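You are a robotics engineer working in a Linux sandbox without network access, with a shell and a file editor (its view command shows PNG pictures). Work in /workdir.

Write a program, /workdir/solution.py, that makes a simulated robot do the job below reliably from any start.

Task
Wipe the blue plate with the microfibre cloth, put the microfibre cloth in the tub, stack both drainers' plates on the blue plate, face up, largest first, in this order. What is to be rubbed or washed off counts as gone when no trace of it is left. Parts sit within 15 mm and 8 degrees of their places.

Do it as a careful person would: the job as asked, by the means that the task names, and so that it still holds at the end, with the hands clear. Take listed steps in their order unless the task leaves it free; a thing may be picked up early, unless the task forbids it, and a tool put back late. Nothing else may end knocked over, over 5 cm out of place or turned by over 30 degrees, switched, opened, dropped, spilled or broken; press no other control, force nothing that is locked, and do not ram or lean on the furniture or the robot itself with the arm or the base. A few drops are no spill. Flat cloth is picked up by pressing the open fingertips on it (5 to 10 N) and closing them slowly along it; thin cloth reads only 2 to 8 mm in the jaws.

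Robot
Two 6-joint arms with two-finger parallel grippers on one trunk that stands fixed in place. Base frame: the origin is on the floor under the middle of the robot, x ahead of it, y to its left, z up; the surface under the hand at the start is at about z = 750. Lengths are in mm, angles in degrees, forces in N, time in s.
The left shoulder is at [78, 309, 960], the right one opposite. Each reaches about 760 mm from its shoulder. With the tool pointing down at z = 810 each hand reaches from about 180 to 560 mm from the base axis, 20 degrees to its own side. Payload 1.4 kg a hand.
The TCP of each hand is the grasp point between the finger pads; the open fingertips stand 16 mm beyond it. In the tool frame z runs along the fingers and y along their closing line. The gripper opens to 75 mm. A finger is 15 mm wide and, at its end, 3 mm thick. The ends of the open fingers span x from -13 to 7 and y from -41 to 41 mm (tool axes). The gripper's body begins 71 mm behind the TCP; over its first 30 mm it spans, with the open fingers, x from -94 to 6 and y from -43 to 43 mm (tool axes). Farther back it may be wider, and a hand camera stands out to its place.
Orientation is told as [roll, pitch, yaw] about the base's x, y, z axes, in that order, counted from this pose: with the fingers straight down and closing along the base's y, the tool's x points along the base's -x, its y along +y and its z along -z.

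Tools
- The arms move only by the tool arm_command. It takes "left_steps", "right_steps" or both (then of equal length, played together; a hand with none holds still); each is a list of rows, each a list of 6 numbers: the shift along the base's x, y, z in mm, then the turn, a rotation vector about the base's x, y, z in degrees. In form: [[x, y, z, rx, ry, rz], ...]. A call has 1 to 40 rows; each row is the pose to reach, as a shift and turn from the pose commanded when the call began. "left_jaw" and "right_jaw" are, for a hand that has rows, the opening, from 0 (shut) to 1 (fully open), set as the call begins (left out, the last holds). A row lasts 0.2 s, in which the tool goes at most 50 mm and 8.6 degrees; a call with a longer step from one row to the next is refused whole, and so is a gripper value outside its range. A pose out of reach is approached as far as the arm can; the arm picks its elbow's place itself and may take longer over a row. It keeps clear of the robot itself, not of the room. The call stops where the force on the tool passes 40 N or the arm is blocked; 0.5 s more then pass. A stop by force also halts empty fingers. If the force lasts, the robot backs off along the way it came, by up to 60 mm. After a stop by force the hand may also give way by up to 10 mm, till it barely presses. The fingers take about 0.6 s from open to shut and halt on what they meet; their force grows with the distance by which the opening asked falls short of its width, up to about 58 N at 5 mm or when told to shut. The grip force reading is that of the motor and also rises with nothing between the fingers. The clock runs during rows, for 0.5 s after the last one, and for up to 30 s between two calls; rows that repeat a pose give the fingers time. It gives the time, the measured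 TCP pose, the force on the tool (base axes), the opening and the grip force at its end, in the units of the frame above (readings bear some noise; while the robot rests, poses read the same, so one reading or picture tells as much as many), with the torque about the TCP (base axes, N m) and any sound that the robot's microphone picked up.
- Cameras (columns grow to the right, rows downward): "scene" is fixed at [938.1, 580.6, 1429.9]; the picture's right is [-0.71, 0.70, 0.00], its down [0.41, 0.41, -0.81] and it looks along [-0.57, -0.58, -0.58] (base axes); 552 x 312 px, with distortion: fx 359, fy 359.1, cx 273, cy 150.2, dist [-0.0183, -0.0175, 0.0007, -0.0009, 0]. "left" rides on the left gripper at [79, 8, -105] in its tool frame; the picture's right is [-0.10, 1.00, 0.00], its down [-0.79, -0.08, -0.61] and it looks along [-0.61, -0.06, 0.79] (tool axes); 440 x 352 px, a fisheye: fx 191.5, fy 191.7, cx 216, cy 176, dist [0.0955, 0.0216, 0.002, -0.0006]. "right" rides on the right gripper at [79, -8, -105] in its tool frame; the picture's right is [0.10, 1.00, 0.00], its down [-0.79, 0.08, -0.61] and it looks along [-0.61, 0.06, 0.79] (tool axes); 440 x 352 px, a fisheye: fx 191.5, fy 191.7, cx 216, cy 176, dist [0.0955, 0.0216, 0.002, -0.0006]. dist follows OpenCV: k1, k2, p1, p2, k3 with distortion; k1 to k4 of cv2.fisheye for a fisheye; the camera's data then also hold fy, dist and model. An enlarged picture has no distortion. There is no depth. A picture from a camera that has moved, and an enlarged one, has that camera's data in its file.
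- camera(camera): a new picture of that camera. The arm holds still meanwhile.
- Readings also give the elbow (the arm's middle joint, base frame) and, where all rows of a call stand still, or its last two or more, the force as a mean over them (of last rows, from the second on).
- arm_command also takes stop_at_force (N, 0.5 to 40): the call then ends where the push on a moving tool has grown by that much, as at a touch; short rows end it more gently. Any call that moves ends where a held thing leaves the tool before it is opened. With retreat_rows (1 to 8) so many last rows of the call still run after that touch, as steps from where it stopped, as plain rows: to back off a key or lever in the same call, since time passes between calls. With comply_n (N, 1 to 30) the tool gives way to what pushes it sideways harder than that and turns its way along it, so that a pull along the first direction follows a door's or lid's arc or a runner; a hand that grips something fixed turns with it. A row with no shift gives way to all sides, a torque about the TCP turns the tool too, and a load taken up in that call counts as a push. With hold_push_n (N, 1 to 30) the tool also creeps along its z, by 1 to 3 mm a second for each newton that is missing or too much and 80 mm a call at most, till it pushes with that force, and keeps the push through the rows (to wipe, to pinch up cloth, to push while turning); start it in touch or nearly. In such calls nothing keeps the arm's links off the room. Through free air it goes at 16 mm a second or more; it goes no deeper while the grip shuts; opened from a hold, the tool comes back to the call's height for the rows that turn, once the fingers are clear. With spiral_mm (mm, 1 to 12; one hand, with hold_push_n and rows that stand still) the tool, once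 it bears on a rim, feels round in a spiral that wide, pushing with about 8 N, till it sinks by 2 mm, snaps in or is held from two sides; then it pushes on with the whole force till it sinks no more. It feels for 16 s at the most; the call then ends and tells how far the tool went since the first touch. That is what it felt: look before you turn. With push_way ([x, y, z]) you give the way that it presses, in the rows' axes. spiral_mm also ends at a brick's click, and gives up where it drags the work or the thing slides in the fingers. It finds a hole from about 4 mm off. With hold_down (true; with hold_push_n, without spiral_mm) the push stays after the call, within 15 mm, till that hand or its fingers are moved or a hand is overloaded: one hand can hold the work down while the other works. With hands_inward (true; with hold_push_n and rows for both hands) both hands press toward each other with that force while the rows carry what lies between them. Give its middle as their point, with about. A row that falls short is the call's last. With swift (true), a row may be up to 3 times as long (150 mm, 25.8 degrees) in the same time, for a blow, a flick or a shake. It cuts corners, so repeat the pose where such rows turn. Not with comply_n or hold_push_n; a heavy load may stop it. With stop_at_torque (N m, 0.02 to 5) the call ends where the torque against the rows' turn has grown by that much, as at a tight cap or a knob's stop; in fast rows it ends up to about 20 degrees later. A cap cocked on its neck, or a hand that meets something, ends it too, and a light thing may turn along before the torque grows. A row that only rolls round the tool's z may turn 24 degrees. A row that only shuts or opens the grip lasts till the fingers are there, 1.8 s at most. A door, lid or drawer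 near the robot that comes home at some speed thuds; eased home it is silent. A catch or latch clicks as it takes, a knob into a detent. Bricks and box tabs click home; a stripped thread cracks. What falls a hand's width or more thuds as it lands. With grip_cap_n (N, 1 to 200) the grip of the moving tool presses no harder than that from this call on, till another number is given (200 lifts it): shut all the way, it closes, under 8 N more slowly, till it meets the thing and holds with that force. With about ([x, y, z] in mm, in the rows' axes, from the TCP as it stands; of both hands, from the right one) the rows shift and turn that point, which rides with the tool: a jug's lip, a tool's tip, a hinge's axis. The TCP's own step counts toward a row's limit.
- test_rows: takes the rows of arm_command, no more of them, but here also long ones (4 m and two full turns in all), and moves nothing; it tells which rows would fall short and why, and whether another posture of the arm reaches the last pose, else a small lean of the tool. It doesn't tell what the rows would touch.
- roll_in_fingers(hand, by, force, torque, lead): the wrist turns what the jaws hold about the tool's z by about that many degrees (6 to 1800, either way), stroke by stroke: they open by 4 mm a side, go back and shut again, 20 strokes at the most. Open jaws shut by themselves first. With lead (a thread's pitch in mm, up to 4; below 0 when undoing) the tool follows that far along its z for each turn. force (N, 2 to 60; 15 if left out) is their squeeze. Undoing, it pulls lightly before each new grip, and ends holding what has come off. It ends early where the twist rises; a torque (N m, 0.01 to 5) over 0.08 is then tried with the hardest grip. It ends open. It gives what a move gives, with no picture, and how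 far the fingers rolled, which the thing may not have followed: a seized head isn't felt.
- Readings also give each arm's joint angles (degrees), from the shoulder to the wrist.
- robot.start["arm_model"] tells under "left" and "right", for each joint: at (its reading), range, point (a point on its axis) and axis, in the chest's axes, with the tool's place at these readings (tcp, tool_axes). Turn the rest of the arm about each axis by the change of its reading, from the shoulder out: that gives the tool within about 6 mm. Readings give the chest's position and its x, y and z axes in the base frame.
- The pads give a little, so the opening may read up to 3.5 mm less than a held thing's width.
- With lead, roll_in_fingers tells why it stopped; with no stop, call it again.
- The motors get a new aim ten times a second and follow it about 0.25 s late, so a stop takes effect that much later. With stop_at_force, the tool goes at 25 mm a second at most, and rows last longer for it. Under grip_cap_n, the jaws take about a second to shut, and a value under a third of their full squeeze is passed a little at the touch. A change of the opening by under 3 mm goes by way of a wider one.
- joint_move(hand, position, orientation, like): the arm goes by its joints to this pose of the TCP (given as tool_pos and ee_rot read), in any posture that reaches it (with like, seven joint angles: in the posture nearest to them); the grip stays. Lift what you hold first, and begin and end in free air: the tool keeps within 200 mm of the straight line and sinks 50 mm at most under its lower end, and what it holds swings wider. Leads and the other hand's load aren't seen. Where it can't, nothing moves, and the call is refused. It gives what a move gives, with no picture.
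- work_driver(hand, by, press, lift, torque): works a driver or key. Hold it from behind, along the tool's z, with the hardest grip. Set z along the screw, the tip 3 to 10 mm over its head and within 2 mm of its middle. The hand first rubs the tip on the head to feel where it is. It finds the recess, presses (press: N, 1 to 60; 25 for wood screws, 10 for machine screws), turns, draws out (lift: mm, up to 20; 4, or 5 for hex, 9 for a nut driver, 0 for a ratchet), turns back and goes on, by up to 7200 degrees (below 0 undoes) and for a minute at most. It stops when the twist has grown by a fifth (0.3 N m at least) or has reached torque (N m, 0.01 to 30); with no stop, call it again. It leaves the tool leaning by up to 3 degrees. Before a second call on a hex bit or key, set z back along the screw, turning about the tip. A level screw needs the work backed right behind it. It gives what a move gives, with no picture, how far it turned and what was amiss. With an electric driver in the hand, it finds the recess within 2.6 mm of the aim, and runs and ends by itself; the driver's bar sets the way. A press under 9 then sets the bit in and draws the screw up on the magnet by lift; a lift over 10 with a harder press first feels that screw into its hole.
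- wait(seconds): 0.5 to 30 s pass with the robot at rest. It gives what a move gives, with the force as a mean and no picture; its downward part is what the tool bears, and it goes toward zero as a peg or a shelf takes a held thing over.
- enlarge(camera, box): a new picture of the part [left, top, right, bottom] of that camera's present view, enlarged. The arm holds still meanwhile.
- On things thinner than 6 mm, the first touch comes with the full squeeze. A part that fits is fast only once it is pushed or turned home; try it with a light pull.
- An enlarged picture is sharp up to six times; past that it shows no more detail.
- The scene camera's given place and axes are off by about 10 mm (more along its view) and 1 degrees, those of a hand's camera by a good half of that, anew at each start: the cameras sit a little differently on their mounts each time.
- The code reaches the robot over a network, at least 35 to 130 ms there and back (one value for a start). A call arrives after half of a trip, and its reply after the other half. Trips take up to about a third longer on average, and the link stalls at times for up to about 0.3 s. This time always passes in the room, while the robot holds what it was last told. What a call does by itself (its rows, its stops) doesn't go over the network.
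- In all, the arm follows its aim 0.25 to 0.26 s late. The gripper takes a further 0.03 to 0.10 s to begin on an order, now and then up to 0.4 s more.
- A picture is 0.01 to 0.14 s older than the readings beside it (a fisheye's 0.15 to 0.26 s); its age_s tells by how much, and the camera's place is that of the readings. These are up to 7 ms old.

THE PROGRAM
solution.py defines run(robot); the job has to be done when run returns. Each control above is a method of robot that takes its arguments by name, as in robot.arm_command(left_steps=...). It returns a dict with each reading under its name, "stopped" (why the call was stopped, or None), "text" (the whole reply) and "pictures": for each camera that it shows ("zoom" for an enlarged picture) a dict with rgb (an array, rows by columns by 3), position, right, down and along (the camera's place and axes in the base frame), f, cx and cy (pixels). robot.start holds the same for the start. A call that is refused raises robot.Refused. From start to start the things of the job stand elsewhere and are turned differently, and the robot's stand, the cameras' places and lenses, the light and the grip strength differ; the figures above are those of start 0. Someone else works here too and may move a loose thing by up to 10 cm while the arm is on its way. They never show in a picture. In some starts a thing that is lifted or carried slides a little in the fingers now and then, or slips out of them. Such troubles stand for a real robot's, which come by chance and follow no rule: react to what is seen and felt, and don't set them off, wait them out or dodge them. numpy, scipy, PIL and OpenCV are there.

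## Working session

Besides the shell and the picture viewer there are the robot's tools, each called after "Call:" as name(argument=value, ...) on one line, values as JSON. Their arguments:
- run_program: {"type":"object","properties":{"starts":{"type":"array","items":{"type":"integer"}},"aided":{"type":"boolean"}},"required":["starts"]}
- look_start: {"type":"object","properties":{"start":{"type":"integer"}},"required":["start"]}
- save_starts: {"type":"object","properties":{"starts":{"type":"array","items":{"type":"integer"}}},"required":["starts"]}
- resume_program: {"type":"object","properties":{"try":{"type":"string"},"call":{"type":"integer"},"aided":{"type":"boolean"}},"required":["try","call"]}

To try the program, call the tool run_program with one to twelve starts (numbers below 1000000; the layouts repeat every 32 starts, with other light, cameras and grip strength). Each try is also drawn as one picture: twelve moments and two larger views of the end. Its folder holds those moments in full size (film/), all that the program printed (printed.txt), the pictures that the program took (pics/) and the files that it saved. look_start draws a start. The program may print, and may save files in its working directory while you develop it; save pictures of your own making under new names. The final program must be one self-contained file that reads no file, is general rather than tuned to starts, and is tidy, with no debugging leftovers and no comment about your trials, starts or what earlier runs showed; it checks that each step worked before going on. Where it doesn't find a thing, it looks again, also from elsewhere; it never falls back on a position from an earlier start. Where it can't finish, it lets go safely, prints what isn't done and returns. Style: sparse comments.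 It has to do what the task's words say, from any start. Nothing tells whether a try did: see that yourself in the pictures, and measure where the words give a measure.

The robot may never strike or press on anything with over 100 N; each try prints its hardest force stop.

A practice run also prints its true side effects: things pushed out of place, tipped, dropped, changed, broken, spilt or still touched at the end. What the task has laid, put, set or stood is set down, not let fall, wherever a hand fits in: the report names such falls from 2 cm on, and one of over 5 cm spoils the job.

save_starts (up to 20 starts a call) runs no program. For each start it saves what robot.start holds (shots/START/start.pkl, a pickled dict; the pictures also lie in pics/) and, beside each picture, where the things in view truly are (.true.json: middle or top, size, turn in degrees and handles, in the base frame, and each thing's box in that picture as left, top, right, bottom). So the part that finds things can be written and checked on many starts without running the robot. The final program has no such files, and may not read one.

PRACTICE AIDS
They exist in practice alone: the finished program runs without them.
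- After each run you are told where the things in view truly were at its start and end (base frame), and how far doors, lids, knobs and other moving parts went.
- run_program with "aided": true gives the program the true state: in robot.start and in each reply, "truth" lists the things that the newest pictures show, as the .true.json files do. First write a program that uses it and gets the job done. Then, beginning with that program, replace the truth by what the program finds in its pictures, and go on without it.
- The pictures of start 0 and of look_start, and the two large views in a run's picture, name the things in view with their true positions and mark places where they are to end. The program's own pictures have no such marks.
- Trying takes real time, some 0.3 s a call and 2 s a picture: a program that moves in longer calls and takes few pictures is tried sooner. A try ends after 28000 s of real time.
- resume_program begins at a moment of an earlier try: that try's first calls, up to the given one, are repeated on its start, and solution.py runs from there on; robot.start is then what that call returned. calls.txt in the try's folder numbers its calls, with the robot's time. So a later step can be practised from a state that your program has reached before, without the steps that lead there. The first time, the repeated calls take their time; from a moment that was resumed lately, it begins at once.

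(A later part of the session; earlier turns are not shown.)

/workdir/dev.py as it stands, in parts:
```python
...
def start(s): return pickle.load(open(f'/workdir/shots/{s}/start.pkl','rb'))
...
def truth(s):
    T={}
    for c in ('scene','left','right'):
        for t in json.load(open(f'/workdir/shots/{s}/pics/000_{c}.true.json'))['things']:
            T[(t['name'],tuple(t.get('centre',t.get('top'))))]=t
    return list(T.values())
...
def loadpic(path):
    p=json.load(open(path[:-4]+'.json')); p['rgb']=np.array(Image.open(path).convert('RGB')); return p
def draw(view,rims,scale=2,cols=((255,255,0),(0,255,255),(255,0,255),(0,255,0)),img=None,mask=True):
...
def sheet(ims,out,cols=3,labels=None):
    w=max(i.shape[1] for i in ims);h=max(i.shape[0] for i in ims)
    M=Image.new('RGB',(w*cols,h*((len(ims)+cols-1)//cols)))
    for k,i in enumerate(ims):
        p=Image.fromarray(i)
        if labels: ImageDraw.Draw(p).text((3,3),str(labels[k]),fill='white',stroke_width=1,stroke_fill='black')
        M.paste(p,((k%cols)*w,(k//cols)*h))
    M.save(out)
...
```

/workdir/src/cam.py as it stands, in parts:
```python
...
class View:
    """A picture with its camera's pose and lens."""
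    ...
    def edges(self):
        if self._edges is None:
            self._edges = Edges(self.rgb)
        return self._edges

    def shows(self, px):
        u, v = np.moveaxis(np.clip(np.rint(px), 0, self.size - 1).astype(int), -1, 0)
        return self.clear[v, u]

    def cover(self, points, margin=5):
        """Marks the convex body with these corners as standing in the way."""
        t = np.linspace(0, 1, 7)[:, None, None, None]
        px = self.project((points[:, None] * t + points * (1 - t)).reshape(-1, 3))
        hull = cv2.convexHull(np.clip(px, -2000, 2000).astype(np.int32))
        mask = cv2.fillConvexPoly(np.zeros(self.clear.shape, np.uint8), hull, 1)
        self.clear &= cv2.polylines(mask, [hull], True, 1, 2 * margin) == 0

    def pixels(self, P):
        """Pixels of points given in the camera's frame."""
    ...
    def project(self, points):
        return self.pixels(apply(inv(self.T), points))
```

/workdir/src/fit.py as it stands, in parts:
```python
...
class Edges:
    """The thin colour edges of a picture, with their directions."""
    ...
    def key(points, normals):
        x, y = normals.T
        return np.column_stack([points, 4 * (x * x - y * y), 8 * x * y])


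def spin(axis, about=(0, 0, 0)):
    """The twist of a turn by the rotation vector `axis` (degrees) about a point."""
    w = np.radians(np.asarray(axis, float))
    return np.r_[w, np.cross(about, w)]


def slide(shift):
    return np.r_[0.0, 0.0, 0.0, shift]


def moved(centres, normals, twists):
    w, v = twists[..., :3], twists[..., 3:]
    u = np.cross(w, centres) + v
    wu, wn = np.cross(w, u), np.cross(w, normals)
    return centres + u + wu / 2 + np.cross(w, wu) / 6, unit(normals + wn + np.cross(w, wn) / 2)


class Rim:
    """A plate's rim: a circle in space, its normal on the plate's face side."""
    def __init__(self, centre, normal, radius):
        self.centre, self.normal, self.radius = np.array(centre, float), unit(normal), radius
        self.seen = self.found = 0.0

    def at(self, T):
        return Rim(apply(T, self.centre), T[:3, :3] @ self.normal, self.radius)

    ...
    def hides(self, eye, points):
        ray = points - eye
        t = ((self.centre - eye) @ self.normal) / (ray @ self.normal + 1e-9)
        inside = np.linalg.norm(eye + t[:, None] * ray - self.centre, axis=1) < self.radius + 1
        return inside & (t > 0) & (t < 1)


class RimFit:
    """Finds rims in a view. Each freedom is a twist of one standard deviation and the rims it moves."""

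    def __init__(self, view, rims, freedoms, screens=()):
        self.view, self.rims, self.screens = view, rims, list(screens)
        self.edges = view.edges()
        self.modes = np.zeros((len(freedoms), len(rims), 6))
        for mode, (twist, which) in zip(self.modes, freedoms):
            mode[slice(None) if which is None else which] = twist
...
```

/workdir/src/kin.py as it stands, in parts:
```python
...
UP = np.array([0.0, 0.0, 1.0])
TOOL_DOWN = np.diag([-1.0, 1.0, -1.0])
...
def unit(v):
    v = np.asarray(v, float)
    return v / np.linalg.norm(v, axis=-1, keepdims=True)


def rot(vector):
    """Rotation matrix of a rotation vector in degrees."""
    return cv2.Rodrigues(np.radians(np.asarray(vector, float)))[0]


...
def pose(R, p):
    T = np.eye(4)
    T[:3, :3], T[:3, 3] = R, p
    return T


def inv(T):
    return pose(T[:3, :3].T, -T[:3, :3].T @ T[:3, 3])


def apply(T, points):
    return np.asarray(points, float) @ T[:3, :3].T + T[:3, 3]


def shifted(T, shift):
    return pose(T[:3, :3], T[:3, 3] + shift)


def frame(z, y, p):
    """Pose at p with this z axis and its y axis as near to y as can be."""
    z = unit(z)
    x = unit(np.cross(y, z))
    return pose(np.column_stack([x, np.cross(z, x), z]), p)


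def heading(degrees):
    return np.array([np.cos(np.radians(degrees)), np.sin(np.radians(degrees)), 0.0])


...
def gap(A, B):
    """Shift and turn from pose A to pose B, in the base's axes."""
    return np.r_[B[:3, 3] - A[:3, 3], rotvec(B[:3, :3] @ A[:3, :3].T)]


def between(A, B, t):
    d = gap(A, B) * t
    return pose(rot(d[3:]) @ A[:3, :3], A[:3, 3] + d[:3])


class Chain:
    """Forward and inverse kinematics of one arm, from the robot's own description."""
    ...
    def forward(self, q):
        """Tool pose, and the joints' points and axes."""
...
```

View /workdir/pics/a.png

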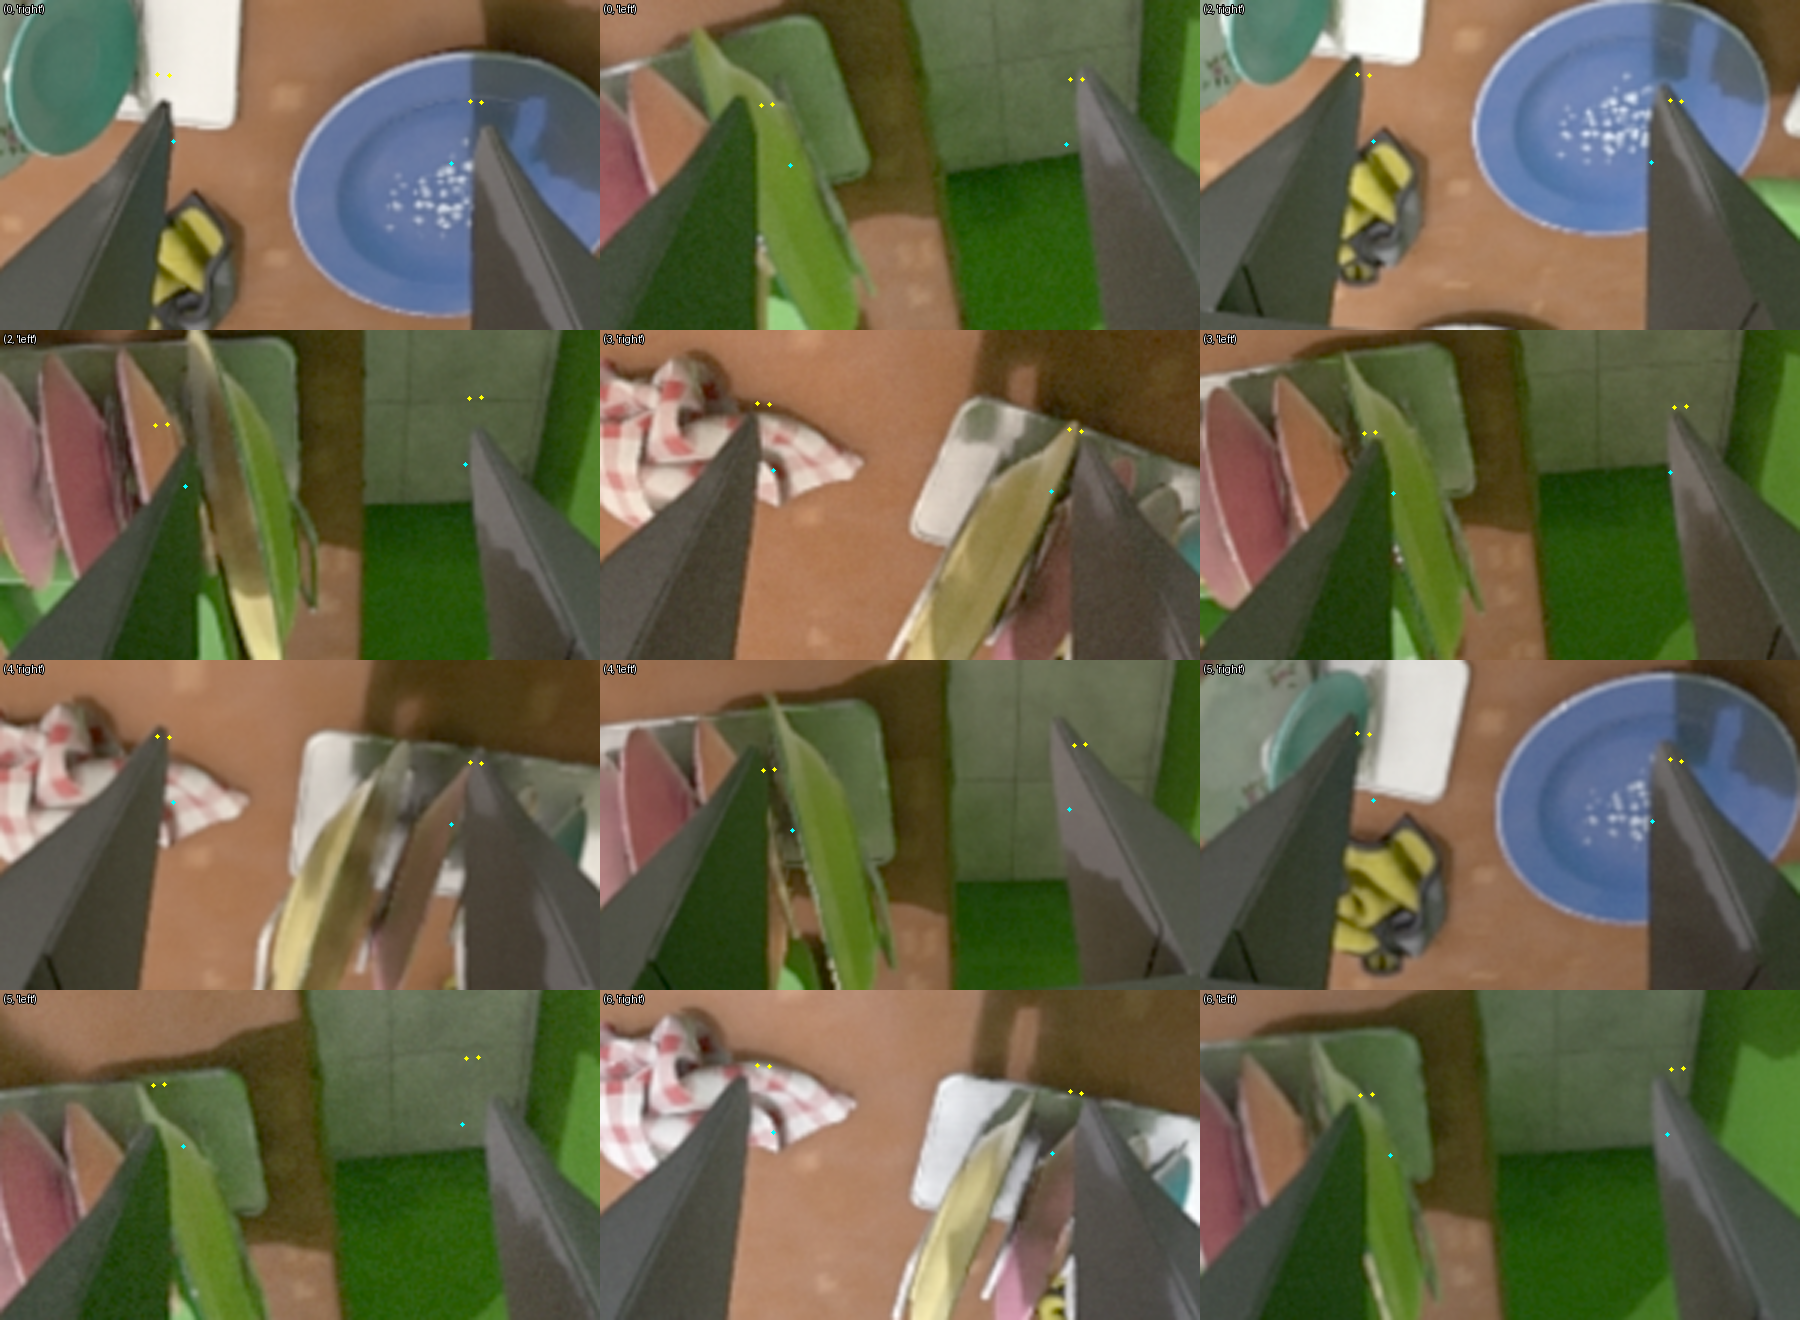

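```bash
cd /workdir; cat > t3.py <<'E'
from dev import *
ims=[]
for f in ('000_right','014_right'):
    v=View(loadpic(f'runs/005_start0/pics/{f}.png'))
    x0,y0,w,h,sc=70,150,300,130,5
    im=(255*(v.rgb[y0:y0+h,x0:x0+w]/255.)**0.55).astype(np.uint8)
    im=cv2.resize(im,None,fx=sc,fy=sc,interpolation=cv2.INTER_CUBIC)
    for u in range(x0,x0+w,10):
        for vv in range(y0,y0+h,10):
            cv2.circle(im,(int((u-x0+.5)*sc),int((vv-y0+.5)*sc)),1,(255,255,0),-1)
        if u%20==0: cv2.putText(im,str(u),(int((u-x0)*sc)-10,22),0,0.45,(255,255,0))
    for vv in range(y0+10,y0+h,10): cv2.putText(im,str(vv),(6,int((vv-y0+.5)*sc)+4),0,0.45,(255,255,0))
    ims.append(im)
sheet(ims,'pics/a.png',1)
E
python3 t3.py
```

```text
(no output)
```

View /workdir/pics/a.png

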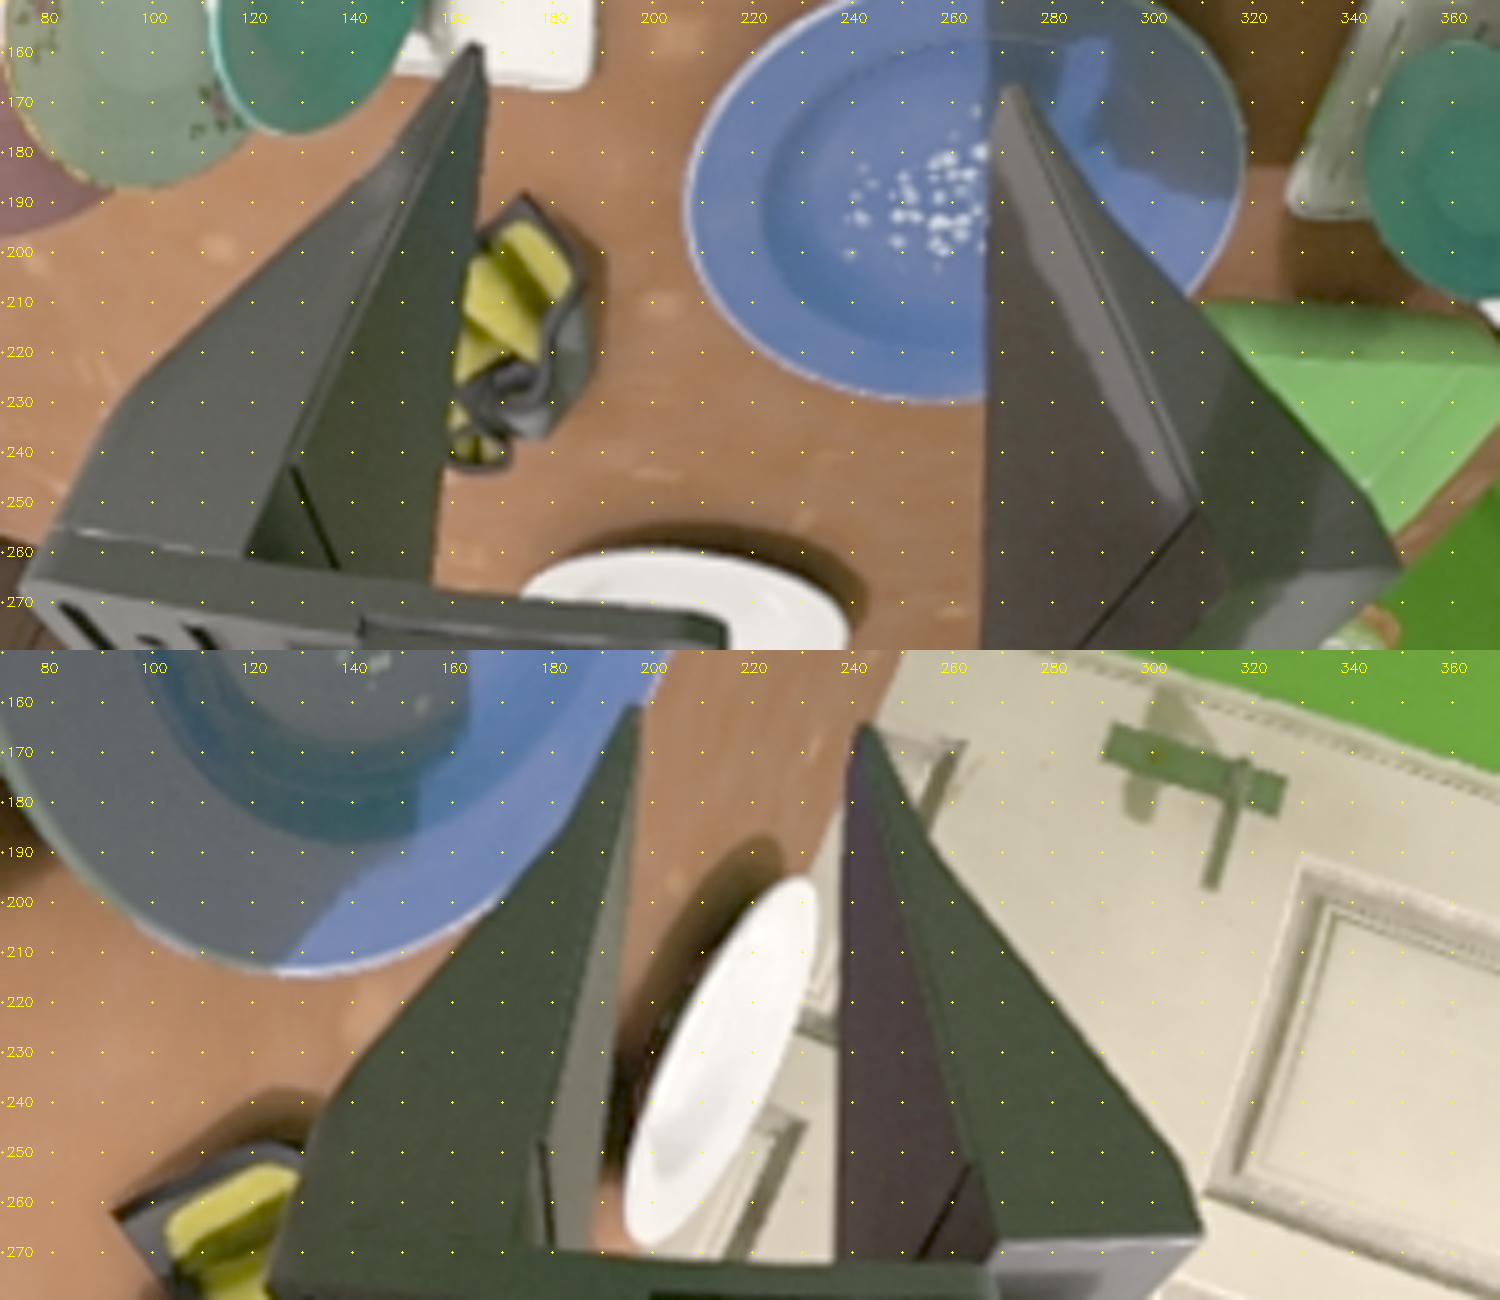

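```bash
cd /workdir; cat > t4.py <<'E'
from dev import *
from scipy.optimize import least_squares
d=start(0); v=View(d['pictures']['right']); 
MR=np.array([[0.098,0.995,0.0],[-0.787,0.078,-0.612],[-0.609,0.06,0.791]])
M={'right':frame(MR[2],MR[1],[79,-7.7,-104.8]),'left':frame(MR[2]*[1,-1,1],MR[1]*[1,-1,1],[79,7.7,-104.8])}
obs=[(0,-1,75,164,158.3),(1,-1,75,145.5,182),(2,-1,75,93.5,229),(3,-1,75,167,166),(0,1,75,272,166.3),(1,1,75,291,193),(2,1,75,343,247),(3,1,75,267.5,174),
 (0,-1,30,196.5,160.7),(1,-1,30,181,187),(2,-1,30,134,239),(0,1,30,242.3,164),(1,1,30,257,190),(2,1,30,305,251),(3,1,30,239.3,171),(4,1,75,265.7,260),(4,1,30,237,260),(4,-1,75,157,252)]
def res(p):
    V=p[6:].reshape(-1,3); C=pose(rot(p[3:6])@M['right'][:3,:3],M['right'][:3,3]+p[:3]); r=[]
    for k,s,o,u,w in obs:
        e=v.pixels(apply(inv(C),V[k]*[1,s,1]+[0,s*o/2,0]))-[u,w]; r+=[e[0],e[1]*(0.1 if k==4 else 1)]
    return np.r_[r,p[:3]/4,p[3:6]/0.4,(V[0]-[6.5,1.3,16])/0.5]
p=least_squares(res,np.r_[np.zeros(6),[7,1,16,7,8,-12,7,25,-55,-3,0,16,-60,0,-30]]).x
print(p[:6],p[6:].reshape(-1,3),res(p))
E
python3 t4.py
```

```text
[ 2.8 -2.1  5.7  0.3  0.1  0. ] [[  6.5   1.7  15.9]
 [  4.5   8.9 -10.3]
 [  8.4  23.9 -53.5]
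 [ -3.7   1.8  20.8]
 [-49.4   3.7 -28.6]] [ 1.9 -0.5  0.4  0.2 -3.8  3.2  0.9 -0.4  0.3  0.7 -0.3  0.5 -1.4 -0.4  0.1 -0.   0.4 -0.4  0.5 -1.7  0.7 -0.2  0.6  0.3  0.9  1.2 -1.4 -3.1  0.7  0.6  0.   0.   0.1
 -0.   0.1  0.2  0.7 -0.5  1.4  0.7  0.3  0.  -0.1  0.8 -0.2]
```

```bash
cd /workdir; python3 - <<'E'
s=open('src/fit.py').read()
i=s.index('class RimFit:')
s=s[:i]+'''class OutlineFit:
    """Lays outlines on a picture's edges. The unknowns x count in standard deviations of their freedoms."""

    def __init__(self, view, count, freedoms):
        self.view, self.edges = view, view.edges()
        self.modes = np.zeros((len(freedoms), count, 6))
        for mode, (twist, which) in zip(self.modes, freedoms):
            mode[slice(None) if which is None else which] = twist

    def outline(self, x, n):
        """Pixels along the outlines, and the outlines' normals there."""
        px = self.view.project(self.points(np.tensordot(x, self.modes, 1), n))
        return px, unit(np.gradient(px, axis=-2)[..., ::-1] * [1, -1] + 1e-9)

    def visible(self, x, n):
        return self.view.shows(self.outline(x, n)[0])

    def match(self, x, shown, blur):
        px, normals = (a[..., shown, :] for a in self.outline(x, shown.shape[1]))
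        u, v = np.moveaxis(np.clip(np.rint(px), 0, self.view.size - 1).astype(int), -1, 0)
        k = np.rint(np.arctan2(normals[..., 1], normals[..., 0]) * Edges.BINS / np.pi).astype(int)
        near = 1 / (1 + (self.edges.distance[k % Edges.BINS, v, u] / blur) ** 2)
        return np.where(self.view.clear[v, u], near, 0.25).mean(-1)

    def search(self, tries, keep):
        """Several good guesses, by annealed random search."""
        rng = np.random.default_rng(1)
        m = len(self.modes)
        shown = self.visible(np.zeros(m), 36)
        if shown.sum() < 6:
            shown[:] = True
        x = rng.normal(size=(tries, m))
        x[0] = 0
        px = self.outline(np.vstack([np.zeros(m), 0.01 * np.eye(m)]), 36)[0][:, shown]
        J = (px[1:] - px[0]).reshape(m, -1) * 100 / np.sqrt(shown.sum())
        stiffness, ways = np.linalg.eigh(J @ J.T)
        for blur, count in ((7, 120), (5, 80), (3.5, 50), (2.5, 30), (1.8, keep)):
            blur *= self.view.zoom
            score = np.concatenate([self.match(part, shown, blur) for part in np.array_split(x, len(x) // 1500 + 1)])
            best, rest = [], x[np.argsort(0.004 * (x * x).sum(1) - score)[:1500]]
            while len(rest) and len(best) < count:
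                best.append(rest[0])
                rest = rest[np.linalg.norm((rest - rest[0]) @ J, axis=1) > 0.9 * blur]
            spread = ways / np.sqrt(4 + np.abs(stiffness) / (0.55 * blur) ** 2)
            x = np.repeat(best, 1500 // len(best), 0)
            x = np.vstack([best, x + rng.normal(size=x.shape) @ spread.T])
        return best

    def refine(self, x, gates=(4, 3, 2, 1.5, 1.2, 1, 1)):
        """Least squares from a guess. Gives x, its score, and each outline's shares in sight and on an edge."""
        m, zoom = len(x), self.view.zoom
        for gate in gates:
            shown = self.visible(x, 120)
            if shown.sum() < 8:
                return x, 0.0, shown.mean(1), 0 * shown.mean(1)
            px, normals = self.outline(x + np.vstack([np.zeros(m), 0.01 * np.eye(m)]), 120)
            px, normals = px[:, shown], normals[0, shown]
            off, near = self.edges.tree.query(Edges.key(px[0], normals))
            error = ((self.edges.points[near] - px[0]) * normals).sum(1)
            weight = 1 / (1 + (off / (1.5 * gate * zoom)) ** 4) / (1 + (error / (gate * zoom)) ** 2)
            J = ((px[1:] - px[0]) * normals).sum(2) * 100
            JW = J * weight / (3 * gate * zoom) ** 2
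            x = x + np.linalg.solve(JW @ J.T + np.eye(m), JW @ error - x)
        hits = np.zeros(shown.shape)
        hits[shown] = 1 / (1 + (off / (2 * zoom)) ** 4)
        return x, hits.sum() / (shown.sum() + 12) - 0.004 * x @ x, shown.mean(1), hits.sum(1) / (shown.sum(1) + 4)

    def solve(self, tries=3000, keep=8):
        guesses = self.search(tries, keep) if tries else [np.zeros(len(self.modes))]
        self.x, self.score, self.seen, self.found = max(map(self.refine, guesses), key=lambda result: result[1])
        self.twists = np.tensordot(self.x, self.modes, 1)
        return self


class LineFit(OutlineFit):
    """Outlines given as polylines."""

    def __init__(self, view, lines, freedoms):
        super().__init__(view, len(lines), freedoms)
        self.lines = [np.asarray(line, float) for line in lines]

    def points(self, twists, n):
        points = []
        for line in self.lines:
            run = np.r_[0, np.cumsum(np.linalg.norm(np.diff(line, axis=0), axis=1))]
            points.append(np.column_stack([np.interp(np.linspace(0, run[-1], n), run, c) for c in line.T]))
        return moved(np.array(points), UP, twists[..., None, :])[0]

    def motion(self, k=0):
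        return pose(rot(np.degrees(self.twists[k, :3])), moved(np.zeros(3), UP, self.twists[k])[0])


class RimFit(OutlineFit):
    """Rims of plates, which hide each other and may be hidden by other plates."""

    def __init__(self, view, rims, freedoms, screens=()):
        super().__init__(view, len(rims), freedoms)
        self.screens = list(screens)
        self.centres = np.array([r.centre for r in rims])
        self.normals = np.array([r.normal for r in rims])
        self.radii = np.array([r.radius for r in rims])
        self.across = np.eye(3)[np.argmin(np.abs(self.normals), 1)]

    def points(self, twists, n):
        centres, normals = moved(self.centres, self.normals, twists)
        a = unit(np.cross(normals, self.across))[..., None, :] * self.radii[:, None, None]
        b = np.cross(normals[..., None, :], a)
        t = np.linspace(0, 2 * np.pi, n, endpoint=False)[:, None]
        return centres[..., None, :] + np.cos(t) * a + np.sin(t) * b

    def placed(self, twists):
        return [Rim(*r) for r in zip(*moved(self.centres, self.normals, twists), self.radii)]

    def visible(self, x, n):
        twists = np.tensordot(x, self.modes, 1)
        points, rims = self.points(twists, n), self.placed(twists)
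        shown = self.view.shows(self.view.project(points))
        for k in range(len(rims)):
            for other in rims[:k] + rims[k + 1:] + self.screens:
                shown[k] &= ~other.hides(self.view.T[:3, 3], points[k])
        return shown

    @property
    def rims(self):
        return self.placed(self.twists)
'''
s=s.replace("        self.seen = self.found = 0.0\n","")
open('src/fit.py','w').write(s)
E
cat > t4.py <<'E'
from dev import *
from scipy.optimize import least_squares
MR=np.array([[0.098,0.995,0.0],[-0.787,0.078,-0.612],[-0.609,0.06,0.791]])
M={'right':frame(MR[2],MR[1],[79,-7.7,-104.8]),'left':frame(MR[2]*[1,-1,1],MR[1]*[1,-1,1],[79,7.7,-104.8])}
V0=np.array([[7,23.9,-53.5],[6,8.9,-10.3],[6.5,3.0,15.9],[6.5,0.8,15.9],[-7,0.5,16],[-49.4,2.5,-28.6]])
V=np.array([V0*[1,s,1]+[0,s*37.5,0] for s in(-1,1)])
ss=sorted(int(p.split('/')[1]) for p in glob.glob('shots/*'))
views=[]
for s in ss:
    d=start(s)
    for side in('right','left'):
        v=View(d['pictures'][side]); v.T=M[side]; v.edges(); v.tag=(s,side); views.append(v)
def lines(V): return [V[0,:3],V[0,2:5],V[0,4:],V[1,:3],V[1,2:5],V[1,4:]]
for it in range(4):
    data=[];xs=[];sc=[]
    for v in views:
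        fr=[(slide(4*e),None) for e in np.eye(3)]+[(spin(0.5*e,v.T[:3,3]),None) for e in np.eye(3)]
        F=LineFit(v,lines(V),fr)
        if it==0: F.solve(1500,4)
        else: F.x,F.score,_,_=F.refine(v.x); F.twists=np.tensordot(F.x,F.modes,1)
        v.x=F.x; xs.append(F.x); sc.append(F.score); v.F=F
        px,nr=F.outline(F.x,40); off,near=v.edges().tree.query(Edges.key(px.reshape(-1,2),nr.reshape(-1,2)))
        data.append((v,F,v.edges().points[near],nr.reshape(-1,2),1/(1+(off/2.5)**4)))
    xs=np.array(xs); print('mean',np.round(xs.mean(0)*[4,4,4,.5,.5,.5],2).tolist(),'sd',np.round(xs.std(0)*[4,4,4,.5,.5,.5],2).tolist(),'score',np.round(np.percentile(sc,[0,5,25,50,100]),2).tolist())
    def res(p):
        W=p.reshape(V.shape); r=[]
        for v,F,e,nr,w in data:
            F.lines=lines(W); r.append((((F.outline(F.x,40)[0].reshape(-1,2)-e)*nr).sum(1))*np.sqrt(w))
        return np.r_[np.concatenate(r),(W-V).ravel()*2]
    if it<3: V=least_squares(res,V.ravel(),max_nfev=3).x.reshape(V.shape)
    print(V.round(1).tolist())
o=np.argsort(sc); ims=[]
for k in list(o[:3])+list(o[-3:]):
    v=views[k]; im=cv2.resize((255*(v.rgb[120:280,70:370]/255.)**0.6).astype(np.uint8),None,fx=2,fy=2)
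    for u,w in v.F.outline(v.x,20)[0].reshape(-1,2): cv2.circle(im,(int((u-69.5)*2),int((w-119.5)*2)),1,(255,255,0),-1)
    ims.append(im)
sheet(ims,'pics/a.png',3)
E
python3 t4.py
```

```text
mean [-0.81, -0.73, 0.94, 0.17, -0.36, -0.01] sd [5.01, 3.33, 6.21, 0.26, 0.17, 0.21] score [0.64, 0.69, 0.73, 0.78, 0.87]
[[[7.3, -61.5, -53.5], [6.1, -45.3, -9.8], [6.8, -40.1, 15.9], [6.4, -37.8, 15.8], [-6.4, -37.9, 15.7], [-48.0, -40.3, -29.9]], [[7.5, 61.3, -53.6], [5.4, 46.4, -9.6], [6.5, 40.6, 16.1], [5.6, 38.2, 17.9], [-7.3, 37.9, 15.8], [-47.9, 40.1, -30.0]]]
mean [-1.02, -0.81, 0.8, 0.13, -0.22, -0.02] sd [5.03, 3.31, 6.43, 0.27, 0.18, 0.27] score [0.69, 0.72, 0.77, 0.8, 0.88]
[[[7.3, -61.6, -53.5], [6.0, -45.1, -9.5], [6.9, -40.0, 15.8], [6.0, -37.8, 16.2], [-6.2, -37.9, 15.6], [-47.4, -40.1, -30.5]], [[7.6, 61.3, -53.5], [5.0, 46.5, -9.1], [6.5, 40.6, 16.0], [4.8, 38.3, 18.9], [-7.3, 37.8, 15.2], [-47.1, 39.9, -30.7]]]
mean [-1.09, -0.86, 0.63, 0.11, -0.15, -0.03] sd [5.01, 3.34, 6.43, 0.27, 0.18, 0.26] score [0.7, 0.72, 0.77, 0.8, 0.89]
[[[7.4, -61.7, -53.6], [6.0, -45.1, -9.4], [6.9, -39.9, 15.9], [5.8, -37.8, 16.1], [-6.1, -37.9, 15.6], [-46.9, -39.9, -30.9]], [[7.7, 61.2, -53.5], [4.8, 46.5, -8.6], [6.7, 40.4, 15.7], [4.2, 38.5, 19.6], [-7.3, 37.7, 14.7], [-46.6, 39.7, -31.1]]]
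mean [-1.1, -0.87, 0.51, 0.1, -0.11, -0.02] sd [5.0, 3.36, 6.42, 0.27, 0.19, 0.25] score [0.7, 0.72, 0.77, 0.81, 0.9]
[[[7.4, -61.7, -53.6], [6.0, -45.1, -9.4], [6.9, -39.9, 15.9], [5.8, -37.8, 16.1], [-6.1, -37.9, 15.6], [-46.9, -39.9, -30.9]], [[7.7, 61.2, -53.5], [4.8, 46.5, -8.6], [6.7, 40.4, 15.7], [4.2, 38.5, 19.6], [-7.3, 37.7, 14.7], [-46.6, 39.7, -31.1]]]
```

View /workdir/pics/a.png

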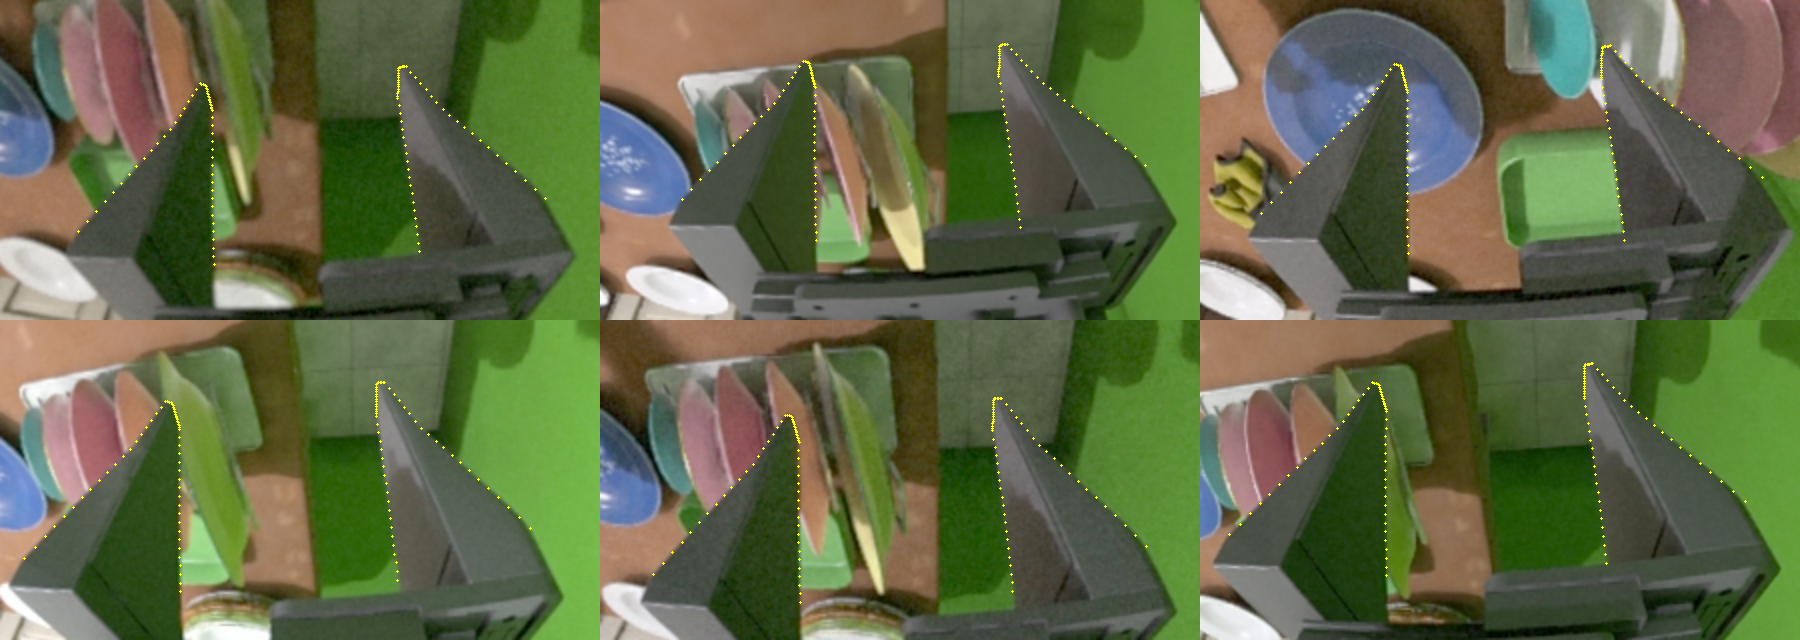

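```bash
cd /workdir; python3 - <<'E'
from dev import *
import collections
acc=collections.defaultdict(list)
for s in sorted(int(p.split('/')[1]) for p in glob.glob('shots/*')):
    tr=truth(s); dr=[t for t in tr if t['name']=='plate drainer']
    for d in dr:
        a=heading(d['yaw']); P=[t for t in tr if t.get('tilt',0)>40 and abs(t['centre'][1]-d['centre'][1])<160]
        P.sort(key=lambda t:np.dot(t['centre'],a))
        for k,t in enumerate(P):
            o=np.array(t['centre'])-d['centre']
            acc[(d['yaw']>0,k,t['name'])].append([o@a,o@np.cross(UP,a),t['centre'][2],np.mean(t['foot_top_z']),t['tilt']])
for k,v in sorted(acc.items()): print(k,len(v),np.mean(v,0),np.std(v,0),np.abs(np.array(v)[:,1]).max())
E
cat > src/arm.py <<'E'


# ---------------------------------------------------------------- the arms

FINGER = np.array([[7.5, 23.9, -53.5], [5.5, 8.2, -9.3], [6.8, 2.7, 15.9],
                   [5.6, 0.5, 16.5], [-6.7, 0.3, 15.3], [-46.8, 2.3, -31.0]])
HAND_BALLS = np.array(
    [[-12, 0, -25, 16], [-12, 0, -52, 24], [-42, 0, -52, 24], [-72, 0, -60, 24], [30, 0, -112, 9], [86, 0, -113, 26]]
    + [[x, y, -86, 17] for x in (-80, -44, -9) for y in (-28, 28)] + [[-44, 0, z, 31] for z in (-120, -150, -180)],
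    float)


class Trouble(Exception):
    """A step did not work."""


class Arm:
    def __init__(self, robot, side, readings):
        self.robot, self.side, self.readings = robot, side, readings
        self.sign = 1 if side == 'right' else -1
        chest = pose(np.array(readings['chest axes']).T, readings['chest position'])
        self.chain = Chain(robot.start['arm_model'][side], chest)
        self.mount = frame([-0.609, 0.06 * self.sign, 0.791], [-0.787, 0.078 * self.sign, -0.612],
                           [79, -7.7 * self.sign, -104.8])

    def read(self, name):
        return self.readings[f'{self.side}_{name}']

    @property
    def T(self):
        R = Rotation.from_euler('xyz', self.read('ee_rot'), degrees=True).as_matrix()
        return pose(R @ TOOL_DOWN, self.read('tool_pos'))

    @property
    def q(self):
        return np.array(self.read('joint angles'))[self.chain.used]

    def command(self, rows, jaw=None, **options):
        if jaw is not None:
            options[self.side + '_jaw'] = float(np.clip(jaw / 75, 0, 1))
        options[self.side + '_steps'] = np.round(rows, 3).tolist()
        self.readings.update(self.robot.arm_command(**options))
        return self.readings['stopped']

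    def grip(self, opening, rows=3, **options):
        self.command(np.zeros((rows, 6)), opening, **options)
        return self.read('opening')

    def follow(self, poses, speed=40.0, turn=7.0, **options):
        """Goes through the poses, easing in and out. Gives the reason if it was stopped."""
        poses = [self.T] + list(poses)
        cost = np.array([max(np.linalg.norm(d[:3]) / speed, np.linalg.norm(d[3:]) / turn, 1e-6)
                         for d in map(gap, poses, poses[1:])])
        ends = np.r_[0, np.cumsum(cost)]
        n = int(np.ceil(ends[-1] + (1 if ends[-1] > 0.5 else 0)))
        steps = np.minimum(1, 0.5 + 0.5 * np.minimum(np.arange(n), np.arange(n)[::-1]))
        path = [poses[0]]
        for s in np.cumsum(steps) / steps.sum() * ends[-1]:
            i = min(np.searchsorted(ends, s), len(cost)) - 1
            path.append(between(poses[i], poses[i + 1], (s - ends[i]) / cost[i]))
        for k in range(0, n, 40):
            stopped = self.command([gap(path[k], T) for T in path[k + 1:k + 41]], **options)
            if stopped:
                return stopped
        return None

    def settle(self, T, within=1.5):
        """Takes out what the soft joints have left of the way to T."""
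        for _ in range(3):
            d = gap(self.T, T)
            if np.linalg.norm(d[:3]) < within and np.linalg.norm(d[3:]) < 0.7 * within:
                break
            self.follow([T], speed=15)

    def solve(self, T, seed=None):
        return self.chain.solve(T, self.q if seed is None else seed)

    def arc(self, q0, q1, n=12):
        return [self.chain.forward(q0 + (q1 - q0) * t)[0] for t in np.linspace(0, 1, n + 1)[1:]]

    def margin(self, poses, seed=None):
        """The least distance from a joint limit along the poses, and the postures there."""
        postures = [self.q if seed is None else seed]
        for T in poses:
            postures.append(self.chain.solve(T, postures[-1]))
            if postures[-1] is None:
                return -1.0, []
        return min(map(self.chain.margin, postures[1:])), postures[1:]

    def balls(self, q):
        """Centres and radii of balls that stand for the hand, wrist and forearm."""
        T, points, axes = self.chain.forward(q)
        hand = apply(T, HAND_BALLS[:, :3])
        motor = points[4] + 12 * unit(points[4] - hand[-1] + 13 * T[:3, 2] * -1)
        wrist = [motor, (motor + points[3]) / 2, points[3] + 15 * axes[3], points[3] - 15 * axes[3]]
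        forearm = [points[3] + (points[2] - points[3]) * t for t in (0.2, 0.4, 0.6)]
        return np.vstack([hand, wrist, forearm]), np.r_[HAND_BALLS[:, 3], [34] * 7]

    def look(self):
        view = View(self.robot.camera(camera=self.side)['pictures'][self.side])
        view.T = self.T @ self.mount
        half = self.read('opening') / 2
        for s in (-1, 1):
            view.cover(apply(self.T, [[x, s * (half + y), z] for xs, ys, z in (
                ((-7, 7), (0, 3), 16), ((-94, 7), (2, 26), -62), ((-94, 7), (2, 26), -74)) for x in xs for y in ys]), 2)
        view.cover(apply(self.T, [[x, y, z] for x in (-94, 7) for y in (-45, 45) for z in (-68, -125)]))
        return view

    def calibrate(self):
        """Finds where the camera sits on the hand, from the outline of the open fingers."""
        view = View(self.robot.camera(camera=self.side)['pictures'][self.side])
        view.T = self.mount
        fingers = [(FINGER + [0, self.read('opening') / 2, 0]) * [1, s, 1] for s in (-1, 1)]
        freedoms = [(slide(size * way), None) for size, way in zip((4, 4, 8), self.mount[:3, :3].T)]
        freedoms += [(spin(0.4 * way, self.mount[:3, 3]), None) for way in np.eye(3)]
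        fit = LineFit(view, [f[part] for f in fingers for part in np.s_[:3, 2:5, 4:]], freedoms).solve()
        if fit.score > 0.5:
            self.mount = inv(fit.motion()) @ self.mount
        return fit.score > 0.5
E
cat > src/e3.py <<'E'

import pickle
from collections import namedtuple
Kind=namedtuple('Kind','name radius height slope depth stand')
ENAMEL=Kind('enamel plate',105,28,13,24,848.3); SNACK=Kind('snack plate',88,24,24,22,833); CAKE=Kind('cake plate',72,20,22,20,819); SAMBAL=Kind('sambal dish',55,19,25,18,803)
RACKS={'right':[(ENAMEL,-103.2),(SNACK,-51.2),(CAKE,-0.4),(SAMBAL,49.6)],'left':[(ENAMEL,-103.8),(SNACK,-52),(SNACK,-8),(CAKE,43),(SAMBAL,93.2)]}
LOG=[]
def log(name,view,*rims):
    LOG.append((name,{k:v for k,v in view.__dict__.items() if k!='_edges'},[[(r.centre,r.normal,r.radius) for r in rs] for rs in rims])); pickle.dump(LOG,open('log.pkl','wb'))
def loose(view,turn,shift,which=None):
    return [(spin(turn*e,view.T[:3,3]),which) for e in np.eye(3)]+[(slide(shift*e),which) for e in np.eye(3)]
def rack_axes(rim):
    w=unit(np.cross(UP,rim.normal)); w=w*np.sign(w[0]); u=np.cross(rim.normal,w); return w,u*np.sign(u[2])
def grasp(arm,rim,kind,e):
    s=np.radians(kind.slope); wall=e*np.cos(s)+rim.normal*np.sin(s); m=rim.normal*np.cos(s)-e*np.sin(s)
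    return frame(-wall,m*arm.sign,rim.centre+rim.radius*e-wall*(kind.depth-16))@pose(np.eye(3),[1,0,0])
def rim_frame(rim,toward):
    return frame(rim.normal,toward-rim.centre,rim.centre)
def show(arm,name,pl):
    t=min([t for t in arm.readings['truth'] if t['name']==name],key=lambda t:np.linalg.norm(np.array(t['centre'])-pl))
    return t['centre'],t['tilt'],t['yaw']
def run(robot):
    np.set_printoptions(precision=1,suppress=True,linewidth=150)
    rd=dict(robot.start); arms={s:Arm(robot,s,rd) for s in('left','right')}
    tr=robot.start['truth']; racks={}
    for t in tr:
        if t['name']=='plate drainer':
            side='right' if t['yaw']>0 else 'left'; a=heading(t['yaw']); n=a*np.sin(np.radians(70))+UP*np.cos(np.radians(70))
            racks[side]=[(k,Rim(np.r_[t['centre'][:2],k.stand]+a*d+n*(k.height/2-1.5),n,k.radius)) for k,d in RACKS[side]]
        if t['name']=='blue plate': blue0=Rim(np.r_[t['centre'][:2],778.5],UP,122.5)
    for a in arms.values(): print('calib',a.calibrate(),a.mount[:3,3])
    foot=4
    for side in ORDER:
        arm=arms[side]; rack=racks[side]; kind=rack[0][0]; print('=====',side,kind.name,rd['time'])
        def target():
            w,u=rack_axes(rack[0][1]); g=np.radians(25); return grasp(arm,rack[0][1],kind,u*np.cos(g)-w*np.sin(g))
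        def refit(turn,shift,roll,name):
            v=arm.look(); rims=[r for k,r in rack]; w,u=rack_axes(rims[0])
            F=RimFit(v,rims,loose(v,turn,shift)+[(slide(w*roll),k) for k in range(len(rims))]).solve()
            log(name,v,F.rims,rims); print(name,'%.2f'%F.score,F.seen.round(2).tolist(),F.found.round(2).tolist(),F.rims[0].centre-rims[0].centre)
            rack[:]=[(k,r) for (k,_),r in zip(rack,F.rims)]
        G=target(); L=shifted(G@pose(np.eye(3),[0,0,-60]),unit(rack[0][1].normal*[1,1,0])*70); L[2,3]=max(L[2,3],965)
        q=arm.solve(L,[0,10,90,60,90,0]); print('look',q)
        arm.follow(arm.arc(arm.q,q),jaw=26); refit(2.5,7,3,'look')
        P=target()@pose(np.eye(3),[0,0,-kind.depth-18]); arm.follow([shifted(P,UP*10),P]); refit(1,3,1,'pre')
        G=target(); P=G@pose(np.eye(3),[0,0,-kind.depth-6])
        arm.follow([P],speed=15); print('gapP',gap(arm.T,P)); arm.settle(P)
        print(arm.follow([G],speed=12)); print('gapG',gap(arm.T,G)); arm.settle(G); print('gapG',gap(arm.T,G),arm.q)
        rim=rack.pop(0)[1]; print('before',show(arm,kind.name,rim.centre))
        print('grip',arm.grip(0,5),arm.read('finger_force'),arm.read('contact_force'),show(arm,kind.name,rim.centre),gap(arm.T,G))
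        held=rim.at(inv(G)); w,u=rack_axes(rim)
        P0=rim_frame(rim,G[:3,3]); H=inv(P0)@G
        P1=pose(rot(np.cross(u,-w)*25)@P0[:3,:3],rim.centre+u*190+w*50)
        path=[shifted(P0,u*20)]+[between(shifted(P0,u*20),P1,t) for t in np.linspace(0,1,7)[1:]]
        print('lift',arm.margin([P@H for P in path])[0],arm.follow([P@H for P in path],speed=25,turn=5),arm.read('opening'),show(arm,kind.name,P1[:3,3]),P1[:3,3])
        def place(blue,height,psi,tilt):
            f=unit(np.cross(blue.normal,np.cross(heading(psi*arm.sign),blue.normal))); Pp=frame(blue.normal,-f,blue.centre+blue.normal*height)
            return Pp@pose(rot([tilt,0,0]),np.zeros(3))
        psi=45 if side=='right' else 20; tilt=max(0,28-kind.slope)
        rest=foot+kind.height-30
        P2=place(blue0,200,psi,tilt); P3=place(blue0,rest+70,psi,tilt)
        path=[between(P1,P2,t) for t in np.linspace(0,1,9)[1:]]+[P3]
        print('carry',arm.margin([P@H for P in path])[0],arm.follow([P@H for P in path],speed=30,turn=6),arm.read('opening'),arm.q,gap(arm.T,P3@H))
        blue=blue0
        for k,h in enumerate((70,30)):
            v=arm.look(); T=arm.T; X,Y,Z=T[:3,:3].T; p=T[:3,3]; s=1 if k==0 else 0.4
            F=RimFit(v,[held.at(T)],[(spin(6*s*X,p),None),(spin(6*s*Y,p),None),(spin(3*s*Z,p),None),(slide(3*s*Z),None),(slide(2*s*X),None),(slide(1.2*s*Y),None)]).solve()
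            old=held.at(T); held=F.rims[0].at(inv(T)); print('held %.2f'%F.score,F.seen.round(2),F.x,'slope',np.degrees(np.arcsin(-held.normal[2])),held.centre)
            F2=RimFit(v,[blue],loose(v,2.5*s,8*s),F.rims).solve(); print('blue %.2f'%F2.score,F2.seen.round(2),F2.rims[0].centre-blue.centre,F2.rims[0].normal*57.3)
            log('hover',v,F.rims+F2.rims,[old,blue]); blue=F2.rims[0]
            c,_,_=show(arm,kind.name,blue0.centre+UP*(h+rest)); print('  seen offset',F.rims[0].centre-F.rims[0].normal*(kind.height/2-1.5)-blue.centre,'true',c-blue0.centre,'tilt',np.degrees(np.arccos(F.rims[0].normal@blue.normal)),_,show(arm,kind.name,c)[1])
            H=inv(rim_frame(held,np.zeros(3)))
            lift=0.55*kind.radius*np.sin(np.radians(tilt))
            goal=place(blue,rest+lift+(30 if k==0 else 2),psi,tilt)@H
            print(' down',arm.margin([goal])[0],arm.follow([goal],speed=15),gap(arm.T,goal),arm.read('contact_force')); arm.settle(goal); print('  ',gap(arm.T,goal),arm.read('contact_force'),arm.q)
        sc=View(robot.start['pictures']['scene']); px=sc.project(Rim(blue0.centre+UP*20,UP,170).points()); robot.enlarge(camera='scene',box=[int(x) for x in np.r_[px.min(0),px.max(0)]])
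        print('low',show(arm,kind.name,blue0.centre+UP*rest))
        arm.grip(13,3); print('open',show(arm,kind.name,blue0.centre+UP*rest),arm.read('contact_force'))
        T=shifted(arm.T,-UP*max(0,lift*1.7-5)); arm.follow([T],speed=8); print('lowered',show(arm,kind.name,blue0.centre+UP*rest),arm.read('contact_force'))
        robot.enlarge(camera='scene',box=[int(x) for x in np.r_[px.min(0),px.max(0)]])
        T=arm.T@pose(np.eye(3),[0,0,-40]); arm.follow([T],speed=8); print('out',show(arm,kind.name,blue0.centre+UP*rest),arm.read('contact_force'))
        arm.follow([shifted(T,UP*200)])
        q=arm.solve(frame([0.3,0,-1],[0,1,0],[350,-300*arm.sign,1010]),[0,10,90,60,90,0]); arm.follow(arm.arc(arm.q,q))
        foot+=6
ORDER=['right','left','right']
E
cat src/kin.py src/cam.py src/fit.py src/arm.py src/e3.py > solution.py
cat > showlog.py <<'E'
from dev import *
run=sys.argv[1]; sel=sys.argv[2] if len(sys.argv)>2 else ':'; scale=float(sys.argv[3]) if len(sys.argv)>3 else 1.2
L=pickle.load(open(run+'/log.pkl','rb')); idx=eval(f'np.arange(len(L))[{sel}]'); ims=[];lab=[]
for k in np.atleast_1d(idx):
    name,d,rims=L[k][:3]; v=View.__new__(View); v.__dict__=d
    ims.append(draw(v,[[Rim(*r) for r in rs] for rs in rims],scale,mask=False)); lab.append(f'{k} {name}')
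sheet(ims,'pics/a.png',min(len(ims),int(1800/(440*scale))),lab)
E
```

```text
(False, 0, 'enamel plate') 33 [-103.6   -0.1  848.1  848.5   70. ] [0.4 1.5 0.3 0.1 0. ] 6.4415689840207335
(False, 1, 'snack plate') 33 [-51.9  -0.  833.  833.   70. ] [0.4 0.4 0.  0.  0. ] 0.9075251347387471
(False, 2, 'snack plate') 33 [ -7.9  -0.  833.  833.   70. ] [0.3 0.4 0.  0.  0. ] 0.867151329802617
(False, 3, 'cake plate') 33 [ 43.5  -0.1 819.  819.   70. ] [0.5 0.4 0.  0.  0. ] 1.0331029975749635
(False, 4, 'sambal dish') 33 [ 93.6   0.  803.  803.   70. ] [0.5 0.6 0.  0.  0. ] 1.7164014450603768
(True, 0, 'enamel plate') 33 [-103.6   -0.   848.   848.5   70. ] [0.5 0.7 0.  0.1 0. ] 1.6486328019384482
(True, 1, 'snack plate') 33 [-51.9  -0.  833.  833.   70. ] [0.4 0.6 0.  0.  0. ] 1.6705042336355684
(True, 2, 'cake plate') 33 [ -0.5   0.  819.  819.   70. ] [0.5 0.4 0.  0.  0. ] 1.9996953903127825
(True, 3, 'sambal dish') 33 [ 49.5   0.1 803.  803.   70. ] [0.5 0.5 0.  0.  0. ] 1.008867068645617
```

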